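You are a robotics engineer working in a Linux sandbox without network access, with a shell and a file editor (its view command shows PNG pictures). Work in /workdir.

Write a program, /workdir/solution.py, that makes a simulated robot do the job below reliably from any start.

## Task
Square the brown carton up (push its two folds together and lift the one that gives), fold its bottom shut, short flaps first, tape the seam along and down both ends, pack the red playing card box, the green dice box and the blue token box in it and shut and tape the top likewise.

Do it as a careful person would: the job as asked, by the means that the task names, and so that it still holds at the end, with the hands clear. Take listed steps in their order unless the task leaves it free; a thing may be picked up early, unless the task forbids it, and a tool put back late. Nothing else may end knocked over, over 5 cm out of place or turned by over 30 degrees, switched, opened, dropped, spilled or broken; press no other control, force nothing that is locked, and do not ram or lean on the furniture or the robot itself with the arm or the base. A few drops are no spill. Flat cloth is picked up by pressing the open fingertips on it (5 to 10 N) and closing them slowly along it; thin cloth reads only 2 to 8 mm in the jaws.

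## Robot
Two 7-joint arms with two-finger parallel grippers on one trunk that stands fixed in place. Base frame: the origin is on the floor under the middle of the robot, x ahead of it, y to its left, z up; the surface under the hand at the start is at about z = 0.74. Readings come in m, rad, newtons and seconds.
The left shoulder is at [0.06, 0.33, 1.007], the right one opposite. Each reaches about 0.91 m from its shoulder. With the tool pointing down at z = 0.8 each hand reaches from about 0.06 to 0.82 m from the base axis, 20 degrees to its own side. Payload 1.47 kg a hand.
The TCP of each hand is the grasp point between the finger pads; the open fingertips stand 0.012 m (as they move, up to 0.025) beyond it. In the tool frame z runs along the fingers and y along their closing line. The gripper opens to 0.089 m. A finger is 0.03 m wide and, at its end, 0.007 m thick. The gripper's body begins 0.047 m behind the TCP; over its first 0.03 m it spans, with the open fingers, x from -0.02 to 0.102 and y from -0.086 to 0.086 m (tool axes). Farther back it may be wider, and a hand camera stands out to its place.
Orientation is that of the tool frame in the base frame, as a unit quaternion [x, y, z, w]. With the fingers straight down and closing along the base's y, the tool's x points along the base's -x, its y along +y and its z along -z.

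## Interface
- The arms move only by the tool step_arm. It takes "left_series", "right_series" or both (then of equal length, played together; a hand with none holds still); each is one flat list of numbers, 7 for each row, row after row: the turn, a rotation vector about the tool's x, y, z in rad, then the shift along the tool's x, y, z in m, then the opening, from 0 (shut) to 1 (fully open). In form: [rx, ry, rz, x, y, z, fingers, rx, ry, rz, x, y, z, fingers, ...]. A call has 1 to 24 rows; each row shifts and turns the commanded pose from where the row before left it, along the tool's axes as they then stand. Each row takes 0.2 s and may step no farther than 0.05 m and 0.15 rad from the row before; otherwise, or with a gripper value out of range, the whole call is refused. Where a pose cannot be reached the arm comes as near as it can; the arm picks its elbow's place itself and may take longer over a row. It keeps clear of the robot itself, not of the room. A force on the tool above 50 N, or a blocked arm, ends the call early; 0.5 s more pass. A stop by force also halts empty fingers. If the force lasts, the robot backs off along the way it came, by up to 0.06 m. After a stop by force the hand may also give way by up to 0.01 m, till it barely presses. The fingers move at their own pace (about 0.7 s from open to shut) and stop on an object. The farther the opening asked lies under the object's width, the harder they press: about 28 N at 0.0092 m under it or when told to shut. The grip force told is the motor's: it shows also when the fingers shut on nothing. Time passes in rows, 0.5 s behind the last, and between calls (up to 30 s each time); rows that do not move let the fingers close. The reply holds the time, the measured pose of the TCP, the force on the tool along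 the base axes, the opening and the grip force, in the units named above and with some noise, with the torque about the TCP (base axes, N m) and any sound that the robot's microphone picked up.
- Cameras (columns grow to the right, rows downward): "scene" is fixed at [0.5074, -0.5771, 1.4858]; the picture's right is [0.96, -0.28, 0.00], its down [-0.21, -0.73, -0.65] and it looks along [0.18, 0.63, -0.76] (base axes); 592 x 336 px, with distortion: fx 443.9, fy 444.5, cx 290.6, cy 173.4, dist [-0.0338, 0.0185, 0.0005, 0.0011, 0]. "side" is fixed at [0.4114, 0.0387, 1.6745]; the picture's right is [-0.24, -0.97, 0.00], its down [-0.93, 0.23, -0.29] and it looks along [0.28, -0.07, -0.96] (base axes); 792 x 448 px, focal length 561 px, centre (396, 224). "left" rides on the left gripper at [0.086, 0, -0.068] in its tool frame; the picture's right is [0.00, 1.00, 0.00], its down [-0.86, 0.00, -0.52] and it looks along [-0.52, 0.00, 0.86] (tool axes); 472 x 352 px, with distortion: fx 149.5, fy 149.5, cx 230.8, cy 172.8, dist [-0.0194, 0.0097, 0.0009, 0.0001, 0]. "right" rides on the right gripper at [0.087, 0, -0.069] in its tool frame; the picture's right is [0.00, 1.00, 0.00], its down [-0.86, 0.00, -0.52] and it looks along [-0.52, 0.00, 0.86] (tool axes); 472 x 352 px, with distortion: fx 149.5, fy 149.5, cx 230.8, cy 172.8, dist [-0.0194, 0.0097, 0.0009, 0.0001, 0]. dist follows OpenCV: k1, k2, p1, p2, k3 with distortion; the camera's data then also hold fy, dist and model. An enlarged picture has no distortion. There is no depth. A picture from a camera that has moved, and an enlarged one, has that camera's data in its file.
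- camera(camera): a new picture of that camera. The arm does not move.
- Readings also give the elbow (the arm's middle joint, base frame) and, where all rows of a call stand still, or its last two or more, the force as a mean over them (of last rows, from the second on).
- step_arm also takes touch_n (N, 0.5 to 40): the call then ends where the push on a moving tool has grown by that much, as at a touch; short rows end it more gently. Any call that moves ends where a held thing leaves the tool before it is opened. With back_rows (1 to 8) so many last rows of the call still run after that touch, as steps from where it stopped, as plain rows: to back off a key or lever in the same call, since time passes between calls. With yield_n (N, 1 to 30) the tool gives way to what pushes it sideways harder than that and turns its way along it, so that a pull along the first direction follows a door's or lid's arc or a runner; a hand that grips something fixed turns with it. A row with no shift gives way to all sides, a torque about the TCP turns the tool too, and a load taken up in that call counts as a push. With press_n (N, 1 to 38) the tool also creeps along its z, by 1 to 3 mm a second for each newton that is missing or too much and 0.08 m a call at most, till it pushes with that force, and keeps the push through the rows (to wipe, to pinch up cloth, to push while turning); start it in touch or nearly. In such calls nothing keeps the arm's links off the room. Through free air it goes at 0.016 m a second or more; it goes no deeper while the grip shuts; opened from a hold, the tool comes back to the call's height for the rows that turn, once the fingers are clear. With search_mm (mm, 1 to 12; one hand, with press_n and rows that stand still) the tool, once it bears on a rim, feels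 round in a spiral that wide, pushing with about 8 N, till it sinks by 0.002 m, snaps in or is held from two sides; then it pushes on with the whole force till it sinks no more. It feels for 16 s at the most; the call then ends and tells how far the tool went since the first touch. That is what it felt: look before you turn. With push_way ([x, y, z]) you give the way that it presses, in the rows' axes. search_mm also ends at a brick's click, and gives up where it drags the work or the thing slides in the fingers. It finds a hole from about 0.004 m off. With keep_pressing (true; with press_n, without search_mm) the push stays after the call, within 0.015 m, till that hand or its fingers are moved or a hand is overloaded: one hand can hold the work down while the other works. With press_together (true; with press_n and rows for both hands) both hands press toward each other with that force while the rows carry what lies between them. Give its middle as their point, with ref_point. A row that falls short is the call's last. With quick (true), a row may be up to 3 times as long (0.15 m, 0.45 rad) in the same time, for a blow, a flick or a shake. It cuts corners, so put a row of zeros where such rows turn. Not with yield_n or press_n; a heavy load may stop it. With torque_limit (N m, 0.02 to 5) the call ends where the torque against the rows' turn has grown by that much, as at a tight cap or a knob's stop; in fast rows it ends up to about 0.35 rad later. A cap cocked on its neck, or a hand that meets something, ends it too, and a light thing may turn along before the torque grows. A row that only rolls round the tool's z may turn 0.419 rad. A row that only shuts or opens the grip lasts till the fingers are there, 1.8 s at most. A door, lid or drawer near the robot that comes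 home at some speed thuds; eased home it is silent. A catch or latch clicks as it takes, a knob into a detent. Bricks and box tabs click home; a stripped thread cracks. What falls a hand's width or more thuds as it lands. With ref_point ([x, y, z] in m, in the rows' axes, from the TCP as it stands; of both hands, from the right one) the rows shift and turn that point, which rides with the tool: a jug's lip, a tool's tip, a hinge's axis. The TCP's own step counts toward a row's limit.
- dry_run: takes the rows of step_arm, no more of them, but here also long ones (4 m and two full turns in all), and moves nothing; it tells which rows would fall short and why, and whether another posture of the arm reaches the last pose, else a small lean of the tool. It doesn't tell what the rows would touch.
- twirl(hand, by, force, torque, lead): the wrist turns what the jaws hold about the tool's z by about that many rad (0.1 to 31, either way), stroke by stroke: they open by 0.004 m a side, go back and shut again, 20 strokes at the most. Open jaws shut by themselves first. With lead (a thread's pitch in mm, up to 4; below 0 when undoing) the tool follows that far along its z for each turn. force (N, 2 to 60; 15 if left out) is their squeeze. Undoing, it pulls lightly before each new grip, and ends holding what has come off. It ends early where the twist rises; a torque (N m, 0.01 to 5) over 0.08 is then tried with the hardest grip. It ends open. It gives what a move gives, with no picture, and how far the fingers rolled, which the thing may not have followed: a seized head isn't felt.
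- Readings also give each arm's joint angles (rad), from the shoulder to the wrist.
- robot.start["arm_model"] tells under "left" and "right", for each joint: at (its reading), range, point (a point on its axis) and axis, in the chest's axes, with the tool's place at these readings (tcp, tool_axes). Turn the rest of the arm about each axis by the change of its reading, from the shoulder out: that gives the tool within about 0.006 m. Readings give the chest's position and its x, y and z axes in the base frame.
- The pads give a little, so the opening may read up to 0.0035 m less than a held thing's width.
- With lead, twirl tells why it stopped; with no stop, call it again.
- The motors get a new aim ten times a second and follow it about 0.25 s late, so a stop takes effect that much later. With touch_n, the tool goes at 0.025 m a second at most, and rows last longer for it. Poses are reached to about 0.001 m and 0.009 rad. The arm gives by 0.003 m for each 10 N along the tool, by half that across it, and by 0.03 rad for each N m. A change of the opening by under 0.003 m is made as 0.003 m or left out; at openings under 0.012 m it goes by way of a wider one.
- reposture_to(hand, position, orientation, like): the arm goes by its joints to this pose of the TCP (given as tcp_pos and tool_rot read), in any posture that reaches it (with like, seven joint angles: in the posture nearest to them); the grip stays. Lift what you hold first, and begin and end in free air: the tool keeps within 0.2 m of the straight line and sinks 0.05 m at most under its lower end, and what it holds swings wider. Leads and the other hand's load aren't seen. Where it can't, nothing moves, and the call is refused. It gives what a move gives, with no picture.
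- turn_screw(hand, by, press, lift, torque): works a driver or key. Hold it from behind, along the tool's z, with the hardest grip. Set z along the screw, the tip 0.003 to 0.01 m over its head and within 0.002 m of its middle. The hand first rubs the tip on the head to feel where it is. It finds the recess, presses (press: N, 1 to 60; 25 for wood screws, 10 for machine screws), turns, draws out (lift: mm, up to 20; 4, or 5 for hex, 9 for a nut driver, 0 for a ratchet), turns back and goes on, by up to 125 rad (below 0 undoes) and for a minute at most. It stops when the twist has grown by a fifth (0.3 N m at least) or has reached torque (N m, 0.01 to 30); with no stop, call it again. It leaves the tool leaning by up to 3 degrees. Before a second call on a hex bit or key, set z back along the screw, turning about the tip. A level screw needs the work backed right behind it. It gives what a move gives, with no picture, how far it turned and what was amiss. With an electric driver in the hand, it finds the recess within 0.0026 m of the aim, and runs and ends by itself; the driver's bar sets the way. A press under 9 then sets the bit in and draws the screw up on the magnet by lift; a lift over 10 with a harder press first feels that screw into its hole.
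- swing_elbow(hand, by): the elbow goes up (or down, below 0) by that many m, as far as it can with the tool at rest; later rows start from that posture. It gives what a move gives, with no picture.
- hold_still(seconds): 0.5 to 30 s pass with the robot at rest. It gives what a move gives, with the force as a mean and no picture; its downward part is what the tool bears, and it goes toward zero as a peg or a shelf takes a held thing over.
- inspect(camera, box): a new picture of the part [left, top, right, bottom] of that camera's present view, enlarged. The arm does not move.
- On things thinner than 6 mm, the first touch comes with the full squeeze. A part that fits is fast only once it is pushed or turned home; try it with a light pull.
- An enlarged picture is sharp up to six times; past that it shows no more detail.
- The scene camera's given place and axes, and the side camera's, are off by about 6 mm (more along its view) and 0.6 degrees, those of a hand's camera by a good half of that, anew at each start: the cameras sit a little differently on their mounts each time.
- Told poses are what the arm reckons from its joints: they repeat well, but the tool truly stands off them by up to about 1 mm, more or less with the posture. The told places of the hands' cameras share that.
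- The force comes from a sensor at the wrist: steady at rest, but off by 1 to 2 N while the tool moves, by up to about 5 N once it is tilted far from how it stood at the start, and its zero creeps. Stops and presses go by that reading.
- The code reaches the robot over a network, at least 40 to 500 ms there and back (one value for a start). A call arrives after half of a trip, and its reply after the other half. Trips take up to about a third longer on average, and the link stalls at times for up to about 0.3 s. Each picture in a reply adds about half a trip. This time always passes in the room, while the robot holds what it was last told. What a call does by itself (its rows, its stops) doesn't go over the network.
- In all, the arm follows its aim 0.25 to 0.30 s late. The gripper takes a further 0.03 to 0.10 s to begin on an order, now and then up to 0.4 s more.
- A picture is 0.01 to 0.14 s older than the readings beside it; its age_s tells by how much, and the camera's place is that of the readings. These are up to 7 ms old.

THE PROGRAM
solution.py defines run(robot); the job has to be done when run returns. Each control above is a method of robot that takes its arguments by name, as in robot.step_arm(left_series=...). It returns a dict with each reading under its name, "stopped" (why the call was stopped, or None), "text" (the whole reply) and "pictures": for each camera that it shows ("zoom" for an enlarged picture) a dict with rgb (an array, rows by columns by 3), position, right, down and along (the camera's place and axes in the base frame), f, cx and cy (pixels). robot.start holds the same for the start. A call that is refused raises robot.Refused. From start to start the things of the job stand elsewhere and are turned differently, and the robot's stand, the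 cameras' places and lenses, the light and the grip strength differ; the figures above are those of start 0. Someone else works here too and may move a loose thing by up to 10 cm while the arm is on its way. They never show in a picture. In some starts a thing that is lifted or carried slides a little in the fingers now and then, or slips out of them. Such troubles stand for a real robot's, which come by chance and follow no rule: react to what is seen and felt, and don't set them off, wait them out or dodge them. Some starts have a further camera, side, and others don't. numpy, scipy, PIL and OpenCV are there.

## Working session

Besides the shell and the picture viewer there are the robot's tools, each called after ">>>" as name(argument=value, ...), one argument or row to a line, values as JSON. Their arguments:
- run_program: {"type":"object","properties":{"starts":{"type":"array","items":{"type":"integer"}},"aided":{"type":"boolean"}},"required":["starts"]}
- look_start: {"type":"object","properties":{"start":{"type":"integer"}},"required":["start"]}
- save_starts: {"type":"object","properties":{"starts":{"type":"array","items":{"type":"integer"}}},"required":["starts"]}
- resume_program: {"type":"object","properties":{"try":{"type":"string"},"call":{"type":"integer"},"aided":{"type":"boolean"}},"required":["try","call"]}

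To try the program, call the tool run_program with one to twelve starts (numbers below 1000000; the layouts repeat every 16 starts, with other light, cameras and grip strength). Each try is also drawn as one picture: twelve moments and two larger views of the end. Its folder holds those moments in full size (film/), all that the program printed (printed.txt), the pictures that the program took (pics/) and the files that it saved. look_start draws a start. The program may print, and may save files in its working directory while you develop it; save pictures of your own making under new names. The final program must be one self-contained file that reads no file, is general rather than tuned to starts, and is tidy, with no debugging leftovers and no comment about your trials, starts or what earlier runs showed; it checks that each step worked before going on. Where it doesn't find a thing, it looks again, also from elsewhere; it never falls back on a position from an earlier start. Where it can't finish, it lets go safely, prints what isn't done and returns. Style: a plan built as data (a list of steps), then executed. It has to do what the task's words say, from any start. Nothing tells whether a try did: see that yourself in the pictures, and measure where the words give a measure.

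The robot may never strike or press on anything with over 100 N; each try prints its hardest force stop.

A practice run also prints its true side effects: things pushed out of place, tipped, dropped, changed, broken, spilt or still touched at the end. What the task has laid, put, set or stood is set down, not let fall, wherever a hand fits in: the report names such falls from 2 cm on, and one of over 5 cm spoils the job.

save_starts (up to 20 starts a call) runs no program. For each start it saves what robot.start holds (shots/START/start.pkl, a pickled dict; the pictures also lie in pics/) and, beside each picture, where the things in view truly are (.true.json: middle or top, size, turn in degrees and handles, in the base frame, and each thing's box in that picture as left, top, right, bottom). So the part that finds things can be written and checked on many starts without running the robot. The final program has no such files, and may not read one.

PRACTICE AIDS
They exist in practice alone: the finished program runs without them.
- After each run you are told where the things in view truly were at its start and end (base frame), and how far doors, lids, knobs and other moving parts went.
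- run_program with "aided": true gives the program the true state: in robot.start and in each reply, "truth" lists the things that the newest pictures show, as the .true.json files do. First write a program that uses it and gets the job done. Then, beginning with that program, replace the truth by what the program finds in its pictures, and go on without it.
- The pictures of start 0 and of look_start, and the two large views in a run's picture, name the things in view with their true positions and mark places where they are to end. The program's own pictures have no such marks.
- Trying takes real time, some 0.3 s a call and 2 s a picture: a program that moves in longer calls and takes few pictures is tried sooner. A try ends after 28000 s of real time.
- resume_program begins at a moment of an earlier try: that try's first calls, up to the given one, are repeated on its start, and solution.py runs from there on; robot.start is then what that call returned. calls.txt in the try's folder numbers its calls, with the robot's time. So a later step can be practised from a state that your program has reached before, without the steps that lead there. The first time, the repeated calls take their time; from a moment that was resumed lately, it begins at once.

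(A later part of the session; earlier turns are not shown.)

>>> resume_program(
  try="078_start90",
  call=120,
  aided=true,
)

```text
start 90: the program ran to its end; ended at 1741 s after 289 calls; force stops 0; side effects: none; picture: runs/084_start90/film.png
truly, at the start (base frame, m): red playing card box middle [0.503, -0.025, 0.75], turned 31.0 degrees; brown carton inside top [0.465, -0.189, 0.813], turned -112.0 degrees; green dice box middle [0.72, -0.207, 0.758], turned 66.0 degrees; blue token box middle [0.663, -0.098, 0.756], turned 173.0 degrees; brown carton left bottom flap middle [0.441, -0.147, 0.748], turned to 0.0 degrees (shut 90.0, open 0.0); brown carton left wall middle [0.513, -0.176, 0.748], turned to 2.0 degrees (shut 90.0, open 0.0); brown carton back wall middle [0.45, -0.334, 0.751], turned to 178.0 degrees (shut 90.0, open 0.0); brown carton front bottom flap middle [0.426, -0.174, 0.742], turned to 0.0 degrees (shut 90.0, open 0.0); brown carton right wall middle [0.439, -0.362, 0.744], turned to 2.0 degrees (shut 90.0, open 0.0); brown carton back bottom flap middle [0.374, -0.304, 0.751], turned to 0.0 degrees (shut 90.0, open 0.0); brown carton back top flap middle [0.525, -0.364, 0.751], turned to 0.0 degrees (shut 90.0, open 0.0); brown carton right bottom flap middle [0.367, -0.333, 0.744], turned to -0.0 degrees (shut 90.0, open 0.0); brown carton right top flap middle [0.511, -0.39, 0.744], turned to -0.0 degrees (shut 90.0, open 0.0); brown carton left top flap middle [0.585, -0.205, 0.748], turned to 0.0 degrees (shut 90.0, open 0.0); brown carton front top flap middle [0.577, -0.234, 0.742], turned to 0.0 degrees (shut 90.0, open 0.0); red tape gun middle [0.589, -0.605, 0.769], turned 15.0 degrees
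truly, at the end (base frame, m): brown carton middle [0.396, -0.279, 0.856], turned -84.0 degrees; red playing card box middle [0.503, -0.025, 0.75], turned 31.0 degrees; brown carton inside top [0.467, -0.271, 0.896], turned -84.0 degrees; green dice box middle [0.72, -0.207, 0.758], turned 66.0 degrees; blue token box middle [0.663, -0.098, 0.756], turned 173.0 degrees; red tape gun middle [0.589, -0.606, 0.769], turned 14.0 degrees; faucet lever middle [0.569, -0.803, 0.771], turned -98.0 degrees; brown carton right wall middle [0.478, -0.371, 0.856], turned to 91.0 degrees (shut 90.0, open 0.0); brown carton right bottom flap middle [0.474, -0.335, 0.9], turned to 87.1 degrees (shut 90.0, open 0.0); white washer middle [0.505, -0.793, 0.758], turned 82.0 degrees; valve spool middle [0.424, -0.782, 0.764], turned -98.0 degrees; faucet lever middle [0.562, -0.854, 0.771], turned -98.0 degrees; white washer middle [0.498, -0.845, 0.758], turned 82.0 degrees; valve spool middle [0.416, -0.833, 0.764], turned -98.0 degrees; brown carton back bottom flap middle [0.515, -0.263, 0.929], turned to 42.0 degrees (shut 90.0, open 0.0); brown carton right top flap middle [0.478, -0.371, 0.779], turned to -0.0 degrees (shut 90.0, open 0.0)
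truly, parts that move: brown carton left bottom flap turns from 90 (shut) to 0 (open) degrees: 0 at the start, 0 to 87 on the way, 87 at the end; brown carton left wall turns from 90 (shut) to 0 (open) degrees: 2 at the start, 2 to 91 on the way, 91 at the end; brown carton back wall turns from 90 (shut) to 0 (open) degrees: 178 at the start, 89 to 178 on the way, 89 at the end; brown carton front bottom flap turns from 90 (shut) to 0 (open) degrees: 0 at the start, 0 to 42.1 on the way, 42.1 at the end; brown carton right wall turns from 90 (shut) to 0 (open) degrees: 2 at the start, 2 to 91 on the way, 91 at the end; brown carton back bottom flap turns from 90 (shut) to 0 (open) degrees: 0 at the start, 0 to 42 on the way, 42 at the end; brown carton back top flap turns from 90 (shut) to 0 (open) degrees: 0 at the start, 0 to 0.3 on the way, 0.3 at the end; brown carton right bottom flap turns from 90 (shut) to 0 (open) degrees: -0 at the start, -0 to 87.1 on the way, 87.1 at the end
fall 8 @127 ([0.54, -0.592, 0.769], 11.0, 0)
take the tape gun: the tape gun is not where it was
take the tape gun: the tape gun is not where it was
fall 6 @188 ([0.599, -0.465, 0.827], 36.0, 90)
fall -7 @238 ([0.61, -0.427, 0.789], 34.0, 90)
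take the tape gun: the tape gun does not lie at its home
take the tape gun: the tape gun does not lie at its home
take the tape gun: the tape gun is not where it was
NOT RECOVERED
```

```bash
cd /workdir; ls; ls src; wc -l src/*; grep "SIGHT\|TROUBLE\|FALL" runs/084_start90/log.txt | cut -c1-260 | head -80
```

```text
dev
m.png
m1.png
m2.png
m_scene0.png
m_scene1.png
m_side0.png
m_side1.png
m_side2.png
m_side3.png
pics
runs
shots
solution.py
src
start0
a_base.py
b_shapes.py
c_sight.py
d_survey.py
e_rig.py
f_paths.py
g_bench.py
h_room.py
i_flat.py
j_fold.py
k_tape.py
l_pack.py
z_plan.py
   288 src/a_base.py
   156 src/b_shapes.py
   231 src/c_sight.py
    93 src/d_survey.py
   207 src/e_rig.py
   174 src/f_paths.py
   260 src/g_bench.py
    90 src/h_room.py
   109 src/i_flat.py
   118 src/j_fold.py
   275 src/k_tape.py
   191 src/l_pack.py
    91 src/z_plan.py
  2283 total
123 TROUBLE None 
127 FALL 8
128 SIGHT gun True rest0 [ 0.533 -0.584 10.291] err -7.0 7.7 -0.7
131 SIGHT gun True rest0 [ 0.549 -0.593 10.609] err 9.3 -1.0 -0.4
148 SIGHT gun True rest0 [ 0.595 -0.603 15.533] err 4.3 0.2 0.5
154 SIGHT gun True rest0 [ 0.596 -0.604 14.708] err 4.9 -0.9 -0.3
157 SIGHT gun False rest0 [ 0.596 -0.604 14.708] err 4.9 -0.9 -0.3
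157 TROUBLE Failure('the tape gun is not where it was') confirm:1408<take_gun:1881
160 SIGHT gun True rest0 [ 0.595 -0.603 14.949] err 3.8 0.3 -0.1
164 SIGHT gun True rest0 [ 0.596 -0.603 15.16 ] err 4.6 -0.4 0.2
167 SIGHT gun False rest0 [ 0.596 -0.603 15.16 ] err 4.6 -0.4 0.2
167 TROUBLE Failure('the tape gun is not where it was') confirm:1408<take_gun:1881
170 SIGHT gun True rest0 [ 0.595 -0.603 14.884] err 4.1 0.2 -0.1
174 SIGHT gun True rest0 [ 0.596 -0.603 14.824] err 5.0 -0.4 -0.2
177 SIGHT gun True rest0 [ 0.594 -0.603 16.304] err 2.5 -0.2 1.3
185 TROUBLE None 
188 FALL 6
190 SIGHT gun False rest0 [ 0.596 -0.603 14.824] err -3.0 -138.4 -21.2
196 SIGHT gun False rest0 [  0.602  -0.73  250.   ] err 3.0 -265.0 -146.0
197 SIGHT gun False rest0 [  0.49    0.018 270.   ] err -109.0 483.0 -126.0
201 SIGHT gun False rest0 [  0.606  -0.73  260.   ] err 7.0 -265.0 -136.0
202 SIGHT gun False rest0 [ 0.578 -0.462 40.   ] err -21.0 3.0 4.0
202 SIGHT edge True 2 [ 0.56  -0.497 35.016] true [[0.56, -0.494, 0.908]] 15s
221 SIGHT gun True rest0 [ 0.596 -0.606 14.863] err 5.3 -0.8 -0.1
225 SIGHT gun True rest0 [ 0.597 -0.606 14.379] err 6.1 -1.2 -0.6
228 SIGHT gun True rest0 [ 0.594 -0.607 14.705] err 3.2 -1.9 -0.3
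235 TROUBLE None 
238 FALL -7
240 SIGHT gun False rest0 [ 0.597 -0.606 14.379] err -12.9 -179.2 -19.6
245 SIGHT gun False rest0 [ 0.61  -0.426 30.   ] err 0.0 1.0 -4.0
246 SIGHT gun False rest0 [  0.49    0.018 270.   ] err -120.0 445.0 -124.0
250 SIGHT gun False rest0 [ 0.61  -0.426 30.   ] err 0.0 1.0 -4.0
251 SIGHT gun False rest0 [ 0.542  0.05  90.   ] err -68.0 477.0 56.0
251 SIGHT edge True 3 [ 0.538 -0.478 33.015] true [[0.533, -0.48, 0.772]] 18s
263 SIGHT gun False rest0 [ 0.582 -0.446 30.   ] err -3.0 1.0 -4.0
264 SIGHT gun False rest0 [  0.478   0.05  110.   ] err -107.0 497.0 76.0
268 SIGHT gun False rest0 [ 0.582 -0.446 30.   ] err -3.0 1.0 -4.0
269 SIGHT gun False rest0 [  0.53   0.05 100.  ] err -55.0 497.0 66.0
269 SIGHT edge True 3 [ 0.512 -0.497 32.239] true [[0.507, -0.499, 0.772]] 18s
281 SIGHT gun False rest0 [ 0.566 -0.454 30.   ] err 1.0 7.0 -2.0
282 SIGHT gun False rest0 [  0.458   0.058 120.   ] err -107.0 519.0 88.0
286 SIGHT gun False rest0 [ 0.562 -0.454 30.   ] err -3.0 7.0 -2.0
287 SIGHT gun False rest0 [  0.446   0.29  270.   ] err -119.0 751.0 -122.0
287 SIGHT edge True 3 [ 0.488 -0.511 30.968] true [[0.486, -0.511, 0.772]] 16s
299 SIGHT gun False rest0 [ 0.542 -0.454 60.   ] err -2.0 25.0 29.0
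300 SIGHT gun False rest0 [  0.502   0.006 310.   ] err -42.0 485.0 -81.0
304 SIGHT gun False rest0 [ 0.546 -0.47  30.   ] err 2.0 9.0 -1.0
305 SIGHT gun False rest0 [ 0.542  0.046 90.   ] err -2.0 525.0 59.0
305 SIGHT edge True 3 [ 0.467 -0.527 29.745] true [[0.464, -0.527, 0.772]] 16s
313 TROUBLE Failure('the tape gun does not lie at its home') recover_gun:1861<take_gun:1869
319 SIGHT gun False rest0 [ 0.454 -0.538 20.   ] err -70.0 -44.0 -10.0
320 SIGHT gun False rest0 [  0.502   0.006 310.   ] err -22.0 500.0 -80.0
324 SIGHT gun False rest0 [ 0.518 -0.478 50.   ] err -6.0 16.0 20.0
325 SIGHT gun False rest0 [  0.434  -0.554 210.   ] err -90.0 -60.0 -180.0
325 SIGHT edge True 3 [ 0.446 -0.541 28.779] true [[0.443, -0.541, 0.772]] 17s
337 SIGHT gun False rest0 [  0.458   0.058 120.   ] err -40.0 571.0 91.0
338 SIGHT gun False rest0 [  0.462  -0.47  110.   ] err -36.0 43.0 81.0
342 SIGHT gun False rest0 [ 0.546  0.046 90.   ] err 48.0 559.0 61.0
343 SIGHT gun False rest0 [  0.514  -0.022 300.   ] err 16.0 491.0 -89.0
343 SIGHT edge True 3 [ 0.417 -0.559 27.429] true [[0.416, -0.558, 0.772]] 17s
355 SIGHT gun False rest0 [ 0.402 -0.578 10.   ] err -74.0 -49.0 -17.0
356 SIGHT gun False rest0 [  0.49    0.022 270.   ] err 14.0 551.0 -117.0
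360 SIGHT gun False rest0 [ 0.542  0.046 90.   ] err 66.0 575.0 63.0
361 SIGHT gun False rest0 [  0.51   -0.018 300.   ] err 34.0 511.0 -87.0
361 SIGHT edge True 3 [ 0.391 -0.574 25.955] true [[0.393, -0.572, 0.772]] 17s
373 SIGHT gun False rest0 [ 0.578 -0.69  60.   ] err 10.0 -202.0 34.0
374 SIGHT gun False rest0 [  0.558  -0.462 330.   ] err -10.0 26.0 -56.0
378 SIGHT gun False rest0 [ 0.578 -0.69  60.   ] err 10.0 -202.0 34.0
379 SIGHT gun False rest0 [ 0.55  -0.482 30.   ] err -18.0 6.0 4.0
379 SIGHT edge True 2 [ 0.524 -0.513 25.   ] true [[0.524, -0.509, 0.908]] 16s
385 TROUBLE Failure('the tape gun does not lie at its home') recover_gun:1861<take_gun:1869
399 SIGHT gun True rest0 [ 0.593 -0.608 14.125] err 4.2 -1.7 0.1
404 SIGHT gun True rest0 [ 0.593 -0.607 13.604] err 4.4 -1.1 -0.4
407 SIGHT gun False rest0 [ 0.593 -0.607 13.604] err 4.4 -1.1 -0.4
407 TROUBLE Failure('the tape gun is not where it was') confirm:1408<take_gun:1881
```

```bash
cd /workdir; cat dev/x_fall.py
```

```text
def before(bench):
    """falls=7,-5: open the fingers at that pose of the way there (below 0: of the way back)"""
    rig=bench.rig
    if 'gun' in CFG:
        rig.settle(*HANDS); rig.aim['right']=rig.aim['right'].opened(0); rig.holding['right']='gun'; COUNT[0]=int(CFG['call'])
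        rig.mount_error={h:np.zeros(6) for h in HANDS}; bench.carton=Place(*eval(CFG['carton'])); bench.home=bench.places['gun']=Place(*eval(CFG['gun']))
    elif not perform(bench,PLAN[8]): return
    for k in eval(CFG['falls']+','):
        way=way_to_carton(bench); rig.move(right=way[-1])
        if k>0: rig.move(right=way[::-1][:9-max(k-3,0)]); path=way[max(k-3,0):k+1]+[p.opened(.34) for p in way[k+1:k+2] or way[-1:]]
        else: path=way[-k:][::-1]+[way[-k-1].opened(.34)]
        with suppress(Failure): rig.move(right=path)
        let_go(bench); rig.call('camera',camera='scene'); T=fresh(1).get('red tape gun'); n=COUNT[0]
        print('fall',k,'@%d'%n,T and (T['centre'],T['yaw'],T.get('tilt'))); log('FALL',k)
        if not perform(bench,PLAN[8]): print('NOT RECOVERED'); raise SystemExit
    perform(bench,PLAN[10])
```

```bash
cd /workdir; cat src/k_tape.py
```

```text
# ---------------------------------------------------------------------------- steps: taping

ON_END, ON_LID = END + ROLLER_RADIUS, ROLLER_RADIUS
# The roller's way: along, height, the gun's lean, and which way the surface faces (None round a corner).
STRIP_START = [(ON_END, -0.065, 5, 90), (ON_END, -0.036, 5, 90), (ON_END, -0.008, 5, 90), (ON_END, 0.002, 5, None),
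               (0.108, 0.012, 5, None), (0.093, ON_LID + 0.003, 5, None), (0.093, ON_LID, 5, 0), (0.07, ON_LID, 5, 0),
               (0.045, ON_LID, 5, 0)]
STRIP_REST = [(0.02, ON_LID, 10, 0), (-0.005, ON_LID, 12, 0), (-0.03, ON_LID, 18, 0), (-0.055, ON_LID, 28, 0),
              (-0.078, ON_LID, 38, 0), (-0.095, ON_LID, 46, 0), (-0.111, 0.009, 49, None), (-ON_END - 0.004, -0.002, 49, None),
              (-ON_END - 0.004, -0.01, 49, None)]
STRIP_END = [(-ON_END, height, 49, -90) for height in (-0.01, -0.03, -0.05, -0.067)]
ROLLER_FORCE = 6.5


def strip_way(bench):
    return [taping(bench.carton, bench.stance, GUN_HELD, *where) for *where, _ in STRIP_START + STRIP_REST + STRIP_END]


def way_to_carton(bench):
    return gun_way(bench.places["gun"], bench.carton, bench.others("gun"))


def gun_in_hand(bench):
    """How the gun hangs in the fingers. None if they have slid toward the tail of its handle."""
    with suppress(Failure):
        held = bench.in_hand("right", GUN_GRASP, (0.0, 0.03, 0.06, 0.09))
        ahead, aside, _ = abs(GUN_GRASP.rot @ (held.pos - GUN_HELD.pos))
        if ahead < 0.02 and aside < 0.008:
            return held
    bench.rig.lost.add("gun")
    return None


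def seize_handle(bench, name, pose, width=0.022):
    rig = bench.rig
    rig.settle("right")
    if rig.move(step=0.01, touch=10, right=pose):
        raise Failure("the hand meets something above the handle")
    rig.seize("right", name, 0.0)
    if abs(rig.width("right") - width) > 0.004:
        rig.holding["right"] = None
        raise Failure("it is not the handle that is between the fingers")


def hang_gun(bench):
    """Lifts the fallen gun by the tail of its handle, which pivots in the fingers till the gun hangs."""
    rig, arm, side = bench.rig, bench.rig.arms["right"], -1 if bench.rests["gun"] == TIPPED else 1

    def lifting(angle, grip=0.0):  # the hand's camera stays above the gun, where there is room
        return on_tail(bench.places["gun"], side, angle, min(side, 0) * 30 * cos(angle), grip)

    bench.step_aside("right")
    rig.approach(right=[arm.lifted(on_tail(bench.places["gun"], side, 35, 0), 0.3), lifting(0), arm.within_reach(lifting(90))])
    if not bench.sight("gun", "right"):
        raise Failure("the tape gun is not where it was")
    rig.move(right=arm.lifted(lifting(0, 0.45), 0.2))
    seize_handle(bench, "tail", lifting(0, 0.45))
    rig.move(step=0.012, right=[arm.within_reach(lifting(angle)) for angle in range(15, 91, 15)])


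def rock_gun(bench):
    """Raises the tail of the gun that rests on edge, so that it rolls forward onto its nose."""
    rig, arm, place = bench.rig, bench.rig.arms["right"], bench.places["gun"]

    def rocking(side, share, grip=0.0):
        slope = np.interp(share, (0, 1), (EDGE_SLOPES[TAIL_DOWN], EDGE_SLOPES[NOSE_DOWN]))
        rot = leaning(-place.along, 25 * share, side * place.along)
        return on_edge_tail(place.shifted(0.12 * share ** 1.5), slope, rot, grip)

    side = min((1, -1), key=lambda side: abs(arm.twist(rocking(side, 0))))
    grasp, way = rocking(side, 0, 0.65), [arm.within_reach(rocking(side, share)) for share in np.linspace(0, 1, 8)]
    rig.approach(right=[arm.lifted(grasp, FREE_AIR), *way])
    rig.move(right=arm.lifted(grasp, 0.17))
    seize_handle(bench, "tail", grasp, 0.031)
    rig.move(step=0.008, right=way)
    rig.holding["right"] = None
    rig.grip(right=grasp.grip)
    rig.rise(FREE_AIR, ["right"], step=0.015)


def hang_gun_from_edge(bench):
    """Takes the gun that stands on its roll and roller by the raised tail, and sets it upright."""
    rig, arm, place, start = bench.rig, bench.rig.arms["right"], bench.places["gun"], EDGE_SLOPES[NOSE_DOWN]

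    def way(tilt):
        def pose(slope, *more):
            fingers = place.axes @ (on_edge(slope)[0][:, 0] * cos(tilt) - Y * sin(tilt))
            return on_edge_tail(place.shifted(0.001 * (slope - start)), slope, tool_axes(fingers, place.across), *more)
        return [pose(start, 0.65, 0.08), pose(start, 0.65), *(arm.within_reach(pose(slope)) for slope in (63, 77, 90))]

    def cost(tilt):
        return (strain(rig, [{"right": pose} for pose in way(tilt)[:2]]) + (tilt / 30) ** 2
                + lacking([hand_room(pose, bench.others("gun")) for pose in way(tilt)], 0.03, 0.005))

    behind, grasp, *rising = way(min(range(-45, 46, 15), key=cost))
    rig.approach(right=[arm.lifted(behind, FREE_AIR), behind, grasp, *rising])
    rig.move(step=0.02, right=behind)
    seize_handle(bench, "tail", grasp)
    rig.move(step=0.012, right=rising)


def lay_gun(bench):
    """Sets the nose of the hanging gun down at its home, and lowers the handle so that the gun lies on its right side."""
    rig, arm = bench.rig, bench.rig.arms["right"]
    laying = [on_tail(bench.home.shifted(-0.06), 1, angle, 46) for angle in range(90, 0, -15)]
    passing = np.linspace(rig.aim["right"].pos, laying[0].pos) * (1, 1, 0) + (TABLE + 0.08) * Z
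    height = 0.37 if clearance(passing, bench.blocks("carton")) > 0.12 else 0.33 + bench.top
    rig.rise(height, ["right"], step=0.015)
    ways = [subdivided(rig.aim, {"right": arm.way_round(rig.aim["right"], arm.lifted(laying[0], height), laps)}, 0.06, 0.24)
            for laps in (0, -1, 1)]  # the wrist may be wound up either way
    way = min((way["right"] for way in ways), key=lambda way: arm.effort(rig.joints("right"), way, (-30, 90), ()))
    rig.move(step=0.02, turn=0.08, right=[*way, laying[0].moved(0.04 * Z)])
    rig.move(step=0.004, touch=2, right=laying[0])
    slack = rig.aim["right"].pos - laying[0].pos
    rig.move(step=0.008, right=[pose.moved(slack) for pose in laying])
    rig.move(step=0.004, touch=12, right=on_tail(bench.home, 1, 3, 46))  # the nose slides home
    rig.lower("right", on_tail(bench.home, 1, 0, 46), 0.55)
    rig.move(step=0.02, right=on_gun(bench.home, 0.14))
    bench.places["gun"], bench.rests["gun"] = bench.home, FLAT


def recover_gun(bench):
    """Checks that the gun lies at its home, and brings it there if it does not."""
    for _ in range(4):
        if bench.rig.holding["right"]:
            lay_gun(bench)
        if bench.rests["gun"] in EDGE_SLOPES or not bench.sight("gun", "right"):
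            bench.seek(["gun"])
        place, home = bench.places["gun"], bench.home
        if bench.rests["gun"] == FLAT and place.distance(home) < 0.035 and abs(wrap(place.yaw - home.yaw)) < 20:
            return
        {TAIL_DOWN: rock_gun, NOSE_DOWN: hang_gun_from_edge}.get(bench.rests["gun"], hang_gun)(bench)
    raise Failure("the tape gun does not lie at its home")


def take_gun(bench):
    rig = bench.rig
    if rig.holding["right"] == "gun":
        return
    if "gun" in rig.lost:
        recover_gun(bench)
    rig.rise(FREE_AIR, ["right"])
    place = bench.places["gun"]
    onward = way_to_carton(bench) + ([] if bench.attempt % 2 else strip_way(bench))
    rig.approach(right=[on_gun(place, 0.28), on_gun(place), *onward])
    rig.move(right=on_gun(place, 0.14))
    if not bench.sight("gun", "right"):
        bench.seek(["gun"])
        raise Failure("the tape gun is not where it was")
    if "gun" not in rig.lost:
        bench.home = bench.places["gun"]
    rig.move(right=on_gun(bench.places["gun"], 0.07))
    bench.confirm("gun", ["right"])
    seize_handle(bench, "gun", on_gun(bench.places["gun"]))
    rig.shift("right", 0.06 * Z, step=0.006)
    rig.move(right=way_to_carton(bench))


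def tape(bench):
    """With the left hand holding the flaps down, rolls one strip up the right end, along the seam and down the left end."""
    take_gun(bench)
    rig, stance = bench.rig, bench.stance
    ready = way_to_carton(bench)[-1]
    rig.rise(ready.pos[2] - TABLE, ["right"])
    rig.approach((-5, 65), right=[ready, *strip_way(bench)])
    place = bench.view_carton(["left"])
    held, push = gun_in_hand(bench), ROLLER_FORCE
    if not held:
        return_gun(bench)
        raise Failure("the tape gun has slid in the fingers")

    def gun(*where):
        return taping(place, stance, held, *where)

    def left(hold, grip, gap):
        return on_lid(place, stance, *hold, grip, gap)

    def roll_along(way):
        nonlocal push
        for *where, facing in way:
            if facing is None:
                rig.move(step=0.007, right=gun(*where))
                push = ROLLER_FORCE
                continue
            for _ in range(4):
                rig.move(step=0.007, turn=0.06, rest=2, right=gun(*where, facing, push))
                missing = ROLLER_FORCE - rig.force("right") @ (Z * cos(facing) + place.along * sin(facing))
                push += np.clip(0.8 * missing, -5, 5)
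                if missing < 2:
                    break
            else:
                raise Failure("the roller does not bear on the carton")

    rig.approach((25, 85), left=[left(SEAM_HOLD, 0.75, 0.12), left(SEAM_HOLD, 0, 0), left(SIDE_HOLD, 0, 0)])
    bench.confirm("carton", ["left"])
    rig.move(rest=2, left=left(SEAM_HOLD, 0.75, 0.05))
    rig.tare("left")
    rig.move(step=0.005, left=[left(SEAM_HOLD, grip, gap) for grip, gap in ((0.65, 0.02), (0.5, 0), (0.3, -0.003))])
    rig.bear(lambda gap: {"left": left(SEAM_HOLD, 0.2, gap)}, -0.009, 17, -0.02)
    rig.move(rest=2, right=[gun(ON_END + 0.035, -0.04, 5), gun(ON_END + 0.015, -0.062, 5)])
    rig.tare("right")
    rig.sounds.clear()
    roll_along(STRIP_START)
    if "rip" not in rig.sounds:
        raise Failure("the tape has not taken hold")
    bench.doubts, bench.angles[:] = [bench.state], 90
    rig.move(step=0.02, rest=2, left=[left(SEAM_HOLD, 0.3, 0.025), left(SIDE_HOLD, 0.0, 0.025), left(SIDE_HOLD, 0.0, 0.008)])
    rig.tare("left")
    rig.bear(lambda gap: {"left": left(SIDE_HOLD, 0.0, gap)}, -0.009, 21, -0.022)
    roll_along(STRIP_REST)
    rig.tare("right")
    roll_along(STRIP_END)
    for lean in (43, 39, 35, 31):  # till the blade has cut the tape
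        if [sound for sound in rig.sounds if sound in ("rip", "snap")][-1:] == ["rip"]:
            rig.move(step=0.005, turn=0.05, rest=2, right=gun(*STRIP_END[-1][:2], lean, -90, push))
    rig.move(step=0.006, right=gun(-ON_END - 0.02, -0.066, 35))
    rig.move(left=[left(SIDE_HOLD, 0.0, 0.02), left(SIDE_HOLD, 0.0, 0.04).moved(0.03 * place.across)])
    rig.move(step=0.025, right=[gun(-ON_END - 0.02, 0.06, 25), gun(0.0, 0.06, 10), ready.moved((bench.top - 0.02) * Z), ready])
    bench.view_carton(["left"])
    if not bench.taped:
        raise Failure("the flaps have sprung open")


def carry_gun_home(bench):
    """Takes the gun back the way it came and lays it down. One that has slid hangs lower and reaches farther ahead."""
    rig, home = bench.rig, bench.home
    bench.places["gun"] = home
    sag = 0.0 if gun_in_hand(bench) else 0.1
    way = [pose.moved(sag * Z) for pose in way_to_carton(bench)]
    way = way[np.argmax([np.sum(pose.rot * rig.aim["right"].rot) for pose in way])::-1]
    rig.rise(way[0].pos[2] - TABLE, ["right"])
    rig.approach(right=way + [on_gun(home)])
    rig.move(right=way)
    rig.settle("right")
    rig.lost.discard("gun")
    held = gun_in_hand(bench)
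    laid = carrying(held, home.at(), home.axes) if held else on_gun(home.shifted(-0.05), grip=0.0)
    rig.move(step=0.005, touch=12, right=laid.moved(0.01 * Z))  # a drooping nose touches first
    rig.lower("right", laid, GUN_GRASP.grip)
    rig.move(step=0.02, right=on_gun(home, 0.14))


def return_gun(bench):
    rig = bench.rig
    if rig.holding["right"] == "gun":
        carry_gun_home(bench)
    recover_gun(bench)
    rig.rise(FREE_AIR, ["right"])
    rig.approach(right=[beside(bench.carton, FREE_AIR)["right"]])


def seam_is_taped(bench):
    """Compares the colour on the seam with the board's beside it, along the lid and down both ends."""
    run, across = np.meshgrid(np.linspace(-0.135, 0.135, 55), (-0.017, 0.017, -0.031, 0.031))
    height = MIDDLE[bench.stance] + LID - np.maximum(abs(run) - END, 0)
    points = bench.carton.world(np.dstack([np.clip(run, -END, END), across, height])).reshape(-1, 3)
    covered = False
    for hand in HANDS:
        view = bench.rig.picture(hand, points, 0.02)
        tones = view.tones_at(points).reshape(*run.shape, 3) * EDGE_WEIGHTS
        seen = view.shows(points, bench.blocks("carton")).reshape(run.shape).all(0)
        covered |= seen & (np.linalg.norm(tones[:2] - tones[2:], axis=-1).mean(0) > 0.11)
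    return bench.taped and all(part.mean() > 0.5 for part in (covered[:5], covered[9:28], covered[28:-9], covered[-5:]))


def look_over(bench):
    """Looks at the seam from both ends, and lays another strip if a part of it is bare."""
    empty_hands(bench)
    bench.view_carton()
    if not seam_is_taped(bench):
        tape(bench)
        return_gun(bench)
        raise Failure("a part of the seam was bare")
```

```bash
cd /workdir; cat src/g_bench.py
```

```text
# ---------------------------------------------------------------------------- what is known of the table

WALLS, NEAR, RIGHT, FAR, LEFT = range(5)  # the carton's angles: between its walls, and the folds of its upper flaps
NEAREST = Place(0.2, -0.25, 0)            # the robot's stand keeps the table from coming nearer than this


class Bench:
    """Where the things are and what state the carton is in, kept up to date by looking."""

    def __init__(self, rig):
        self.rig = rig
        self.places = {}
        self.front = NEAREST     # the table's front edge, heading into the table
        self.leftmost = None     # how far to the left along that edge the table is known to go
        self.stance = "lying"
        self.angles = np.array([2.0, 0, 0, 0, 0])
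        self.lower = 0           # the fold of the lower flaps
        self.doubts = []         # other states that the carton may be in
        self.packed = []         # the boxes that are done
        self.rests = dict.fromkeys(("gun", *BOXES), FLAT)
        self.home = None         # the place that the gun was taken from
        self.grasp = None        # of the box that was picked up last
        self.attempt = 0         # how often the present step has been tried before
        rig.obstacles = partial(self.blocks, "carton", "leaflet")

    @property
    def carton(self):
        return self.places["carton"]

    @carton.setter
    def carton(self, place):
        for name in self.packed:
            box = self.places[name]
            self.places[name] = place.shifted(*self.carton.local(box.at())[:2], box.yaw - self.carton.yaw)
        self.places["carton"] = place

    @property
    def state(self):
        return self.carton, self.stance, self.angles.copy(), self.lower

    @state.setter
    def state(self, state):
        self.carton, self.stance, self.angles[:], self.lower = state

    @property
    def taped(self):
        """Only tape holds the upper long flaps flat."""
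        return self.angles[NEAR] == self.angles[FAR] == 90

    @property
    def top(self):
        """The height of the carton's highest point."""
        return edge_points(self.blocks("carton"), 0.03)[:, 2].max() - TABLE

    def floor(self, name, place):
        """The height of what a thing rests on at a place: the table, the carton's bottom or a box packed before it."""
        along, across, _ = abs(self.carton.local(place.at()))
        if self.stance != "upright" or along > END or across > FLANK:
            return 0.0
        earlier = self.blocks(*itertools.takewhile(lambda other: other != name, self.packed))
        return max([block.centre[2] + block.half[2] - TABLE for block in earlier
                    if block.gap(place.at(height=block.centre[2] - TABLE)) < 0.01], default=BOARD)

    def shape_at(self, name, place, rest):
        return gun_blocks(rest) if name == "gun" else box_blocks(box_size(name, rest), self.floor(name, place))

    def shape(self, name):
        if name == "carton":
            return carton_blocks(self.stance, self.angles[0], self.angles[1:], self.lower)
        return leaflet_blocks() if name == "leaflet" else self.shape_at(name, self.places[name], self.rests[name])

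    def likely_rests(self, name):
        return (FLAT, TIPPED) if name in self.rig.lost else (FLAT,)

    def blocks(self, *names):
        return [block for name in names if name in self.places for block in stood(self.shape(name), self.places[name])]

    def others(self, *names):
        return self.blocks(*(name for name in self.places if name not in names))

    def overviews(self):
        """Pictures of the whole table from high up, each time with two more from elsewhere."""
        views = []
        self.rig.rise(0.35)
        for x, left, right in ((0.47, 0.04, -0.55), (0.56, 0.14, -0.38), (0.40, -0.06, -0.66)):
            ways = {hand: [Pose(np.array([x, y, TABLE + 0.37]), tool_axes(-Z, -SIDE[hand] * Y), 1.0)]
                    for hand, y in zip(HANDS, (left, right)) if not self.rig.holding[hand]}
            self.rig.approach(**ways)
            views += [self.rig.picture(hand) for hand in ways]
            yield views

    def sight(self, name, hand, reaches=(0.025, 0.15)):
        """Looks for the gun or a box near its known place, from where the hand is. True if it is there."""
        for reach in reaches:
            known, found = self.places[name], []
            views = [self.rig.picture(hand, edge_points(self.blocks(name), 0.02), reach + 0.02).without_print(known.at())]
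            views[0].in_the_way += self.blocks("carton")[:8]
            for rest in self.likely_rests(name):
                look = look_of(name, rest, self.floor(name, known))
                place, contrast = spot(views, look, known, reach, self.blocks(*{"gun", "red"} - {name, *self.packed}))
                outline = Outline(partial(self.shape_at, name, place, rest), spacing=0.005)
                fit = outline.refine(views, outline.search(views, place, 0.018, 12 if name == "gun" else 90, 0.003, 4))
                if contrast > 0.2 and fit.support > 0.55 and (name != "gun" or self.handle_shows(views, fit.place, rest)):
                    found.append((fit.support - 0.05 * (rest != FLAT), fit.place, rest))
            if found:
                _, self.places[name], self.rests[name] = max(found)
                return True
        return False

    def handle_shows(self, views, place, rest):
        """Whether some pictures are red where the handle of a gun at a place would be."""
        handle, *others = stood(gun_blocks(rest), place) + self.blocks("carton")
        points = handle.centre + np.linspace(-0.055, 0.055, 12)[:, None] * handle.axes[:, 0]
        redness = np.concatenate([(view.tones_at(points) @ REDNESS)[view.shows(points, others)] for view in views])
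        return np.sum(redness > 0.4) >= 0.7 * len(redness)

    def glance_around(self):
        """Notes where the gun and the boxes on the table now lie, as far as the hands see them from where they are."""
        for name in ("gun", *BOXES):
            if name not in self.packed:
                self.sight(name, self.nearest_hand(self.places[name]))

    def nearest_hand(self, place):
        empty = [hand for hand in HANDS if not self.rig.holding[hand]]
        return min(empty, key=lambda hand: abs(self.rig.aim[hand].pos[1] - place.y))

    def in_hand(self, hand, grasped, slides=(0.0,)):
        """How the thing in a hand hangs, as a pose in the tool's axes.

        `grasped` is the hand at the thing lying at the origin; `slides` tell roughly how far ahead the thing may have slid.
        """
        name, pose = self.rig.holding[hand], self.rig.measured(hand)
        rot = grasped.rot @ pose.rot.T
        shape = self.shape_at(name, Place(0, 0, 0), self.rests[name])
        points = (edge_points(stood(shape, Place(0, 0, 0)), 0.02) - grasped.pos) @ rot + pose.pos
        views = [self.rig.picture(hand, points, 0.02).without_print(pose.pos).placed(rot, grasped.pos - rot @ pose.pos)]

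        def hanging(droop, sunk):
            pivot, spin = grasped.pos - TABLE * Z, turn_matrix(np.radians(droop) * grasped.rot[:, 1])
            return spin, pivot - spin @ pivot - 0.001 * sunk * Z

        outline = Outline(lambda *slip: [block.placed(*hanging(*slip)) for block in shape], (0, 0), 0.004)
        shapes = list(itertools.product(range(-12, 13, 4), range(-3, 10, 3)))
        fit = max((outline.refine(views, outline.search(views, Place(slide, 0, 0), 0.015, 0, 0.003, shapes=shapes))
                   for slide in slides), key=attrgetter("support"))
        if fit.support < 0.4:
            raise Failure(f"the {TITLES[name]} is not in the hand as it should be")
        spin, shift = hanging(*fit.angles)
        return Pose((fit.place.world(shift) - grasped.pos) @ grasped.rot, grasped.rot.T @ fit.place.axes @ spin, pose.grip)

    def spot_on_table(self, views, name, rest, ruled_out=()):
        beyond = stood([Block(-0.42 * X, (0.4, 1.0, 0.05))], self.front)
        return spot(views, look_of(name, rest), Place(0.55, -0.25, 0), 0.65, [*beyond, *ruled_out])

    def pick_out(self, name, views):
        """Takes a closer look at the two likeliest places of a thing in some overviews. True if it is at one of them."""
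        known, ruled_out = dict(self.places), self.blocks(*{"gun"} - {name})
        for _ in range(2):
            spots = [self.spot_on_table(views, name, rest, ruled_out) for rest in self.likely_rests(name)]
            self.places[name], self.rests[name] = max(spots, key=itemgetter(1))[0], FLAT
            ruled_out += self.blocks(name)
            if self.sight(name, self.nearest_hand(self.places[name]), (0.025,)):
                return True
        self.places = known
        return name == "gun" and name in self.rig.lost and len(views) > 2 and self.pick_out_on_edge(views)

    def pick_out_on_edge(self, views):
        """Matches a gun that stands on edge with overviews from several places. True if it is there."""
        found, reds = [], [view.only(HUES["gun"][0]) for view in views]
        for rest in EDGE_SLOPES:
            outline, guess = Outline(partial(gun_blocks, rest)), self.spot_on_table(views, "gun", rest, self.blocks("red"))[0]
            fit = outline.refine(views, outline.search(views + 2 * reds, guess, 0.048, 180, 0.004, 5))
            if fit.support > 0.55 and self.handle_shows(views, fit.place, rest):
                found.append((fit.support, fit.place, rest))
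        if found:
            _, self.places["gun"], self.rests["gun"] = max(found)
        return bool(found)

    def seek(self, names):
        """Looks all over the table for the gun or for boxes."""
        missing = names
        for views in self.overviews():
            missing = [name for name in missing if not self.pick_out(name, views)]
            if not missing:
                return views
        raise Failure("not found: " + ", ".join(TITLES[name] for name in missing))

    def fit_carton(self, views, reach, turn, choices):
        """Matches the carton with pictures. The angles that have choices are measured, the others kept."""
        def build(*free):
            angles = self.angles.copy()
            angles[list(choices)] = free
            strip = tape_blocks(self.stance) if self.taped else []
            return carton_blocks(self.stance, angles[0], angles[1:], self.lower) + strip

        coarse, fine = (Outline(build, self.angles[list(choices)], spacing) for spacing in (0.014, 0.008))
        place = self.carton if reach < 0.03 else coarse.search(views, self.carton, reach, turn, 0.008, 5)
        shapes = [(angle, *coarse.angles[1:]) for angle in choices.get(WALLS, ())]
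        place = coarse.search(views, place, 0.02 + 0.001 * len(shapes), 12, shapes=shapes)
        if choices:
            coarse.angles = coarse.bend(views, place, dict(enumerate(choices.values())))
            place = coarse.search(views, place, 0.008, 3, 0.002, 1.5)
            coarse.angles = coarse.bend(views, place, dict(enumerate(choices.values())))
        return fine.refine(views, place, coarse.angles)

    def likeliest(self, hands, choices, reach, turn):
        """Of the states that the carton may be in, the one that new pictures bear out best, after how well they do."""
        states = (*self.doubts, self.state)
        views = [self.rig.picture(hand, edge_points(self.blocks("carton"), 0.03), reach) for hand in hands]
        found = []
        for self.state in states:
            fit = self.fit_carton(views, reach, turn, choices)
            self.carton, self.angles[list(choices)] = fit.place, fit.angles
            found.append((fit.support, self.state))
        self.state = states[-1]
        return max(found, key=itemgetter(0))

    def sight_carton(self, hands=HANDS, choices=None, around=(0.13, 40)):
        """Looks for the carton from where the hands are: at its known place and, unless it is plainly there, around it."""
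        look, known = partial(self.likeliest, hands, choices or {}), self.state
        support, state = look(0.02, 12)
        if support < 0.6:
            self.state = look(*around)[1]
            support, state = max((support, state), look(0.02, 12), key=itemgetter(0))
        seen = support > 0.46
        self.state, self.doubts = (state, []) if seen else (known, self.doubts)
        return seen

    def stand_by(self, hands=HANDS, rise=0.0):
        """Takes hands to their places above the carton's ends."""
        height = max(self.top, 0.12) + 0.08 + rise
        poses = beside(self.carton._replace(yaw=np.clip(self.carton.yaw, -115, -70)), height)
        self.rig.rise(height - 0.03, hands)
        self.rig.approach(**{hand: [self.rig.arms[hand].within_reach(poses[hand])] for hand in hands})

    def step_aside(self, working):
        """Lifts both hands over the flaps and takes the idle one out of the way."""
        idle = HANDS[working == "left"]
        self.rig.rise(0.24)
        aside = np.array([0.45, -0.48 * SIDE[idle] - 0.12, TABLE + 0.33])
        self.rig.approach(**{idle: [Pose(aside, tool_axes(-Z, -SIDE[idle] * Y), 1.0)]})

    def view_carton(self, hands=HANDS, choices=None):
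        """Measures the carton from above its ends, if need be from higher up and farther around."""
        for rise, around in ((0.0, (0.13, 40)), (0.12, (0.2, 60))):
            self.stand_by(hands, rise)
            if self.sight_carton(hands, choices, around):
                return self.carton
        raise Failure("the carton is not to be seen as it should stand")

    def confirm(self, name, hands=HANDS):
        """A last look before touching a thing."""
        before = self.places[name]
        seen = self.sight_carton(hands) if name == "carton" else self.sight(name, hands[0])
        after = self.places[name]
        if not seen or before.distance(after) > 0.008 or abs(wrap(after.yaw - before.yaw, 90)) > 6:
            raise Failure(f"the {TITLES[name]} is not where it was")
        self.places[name] = before
```

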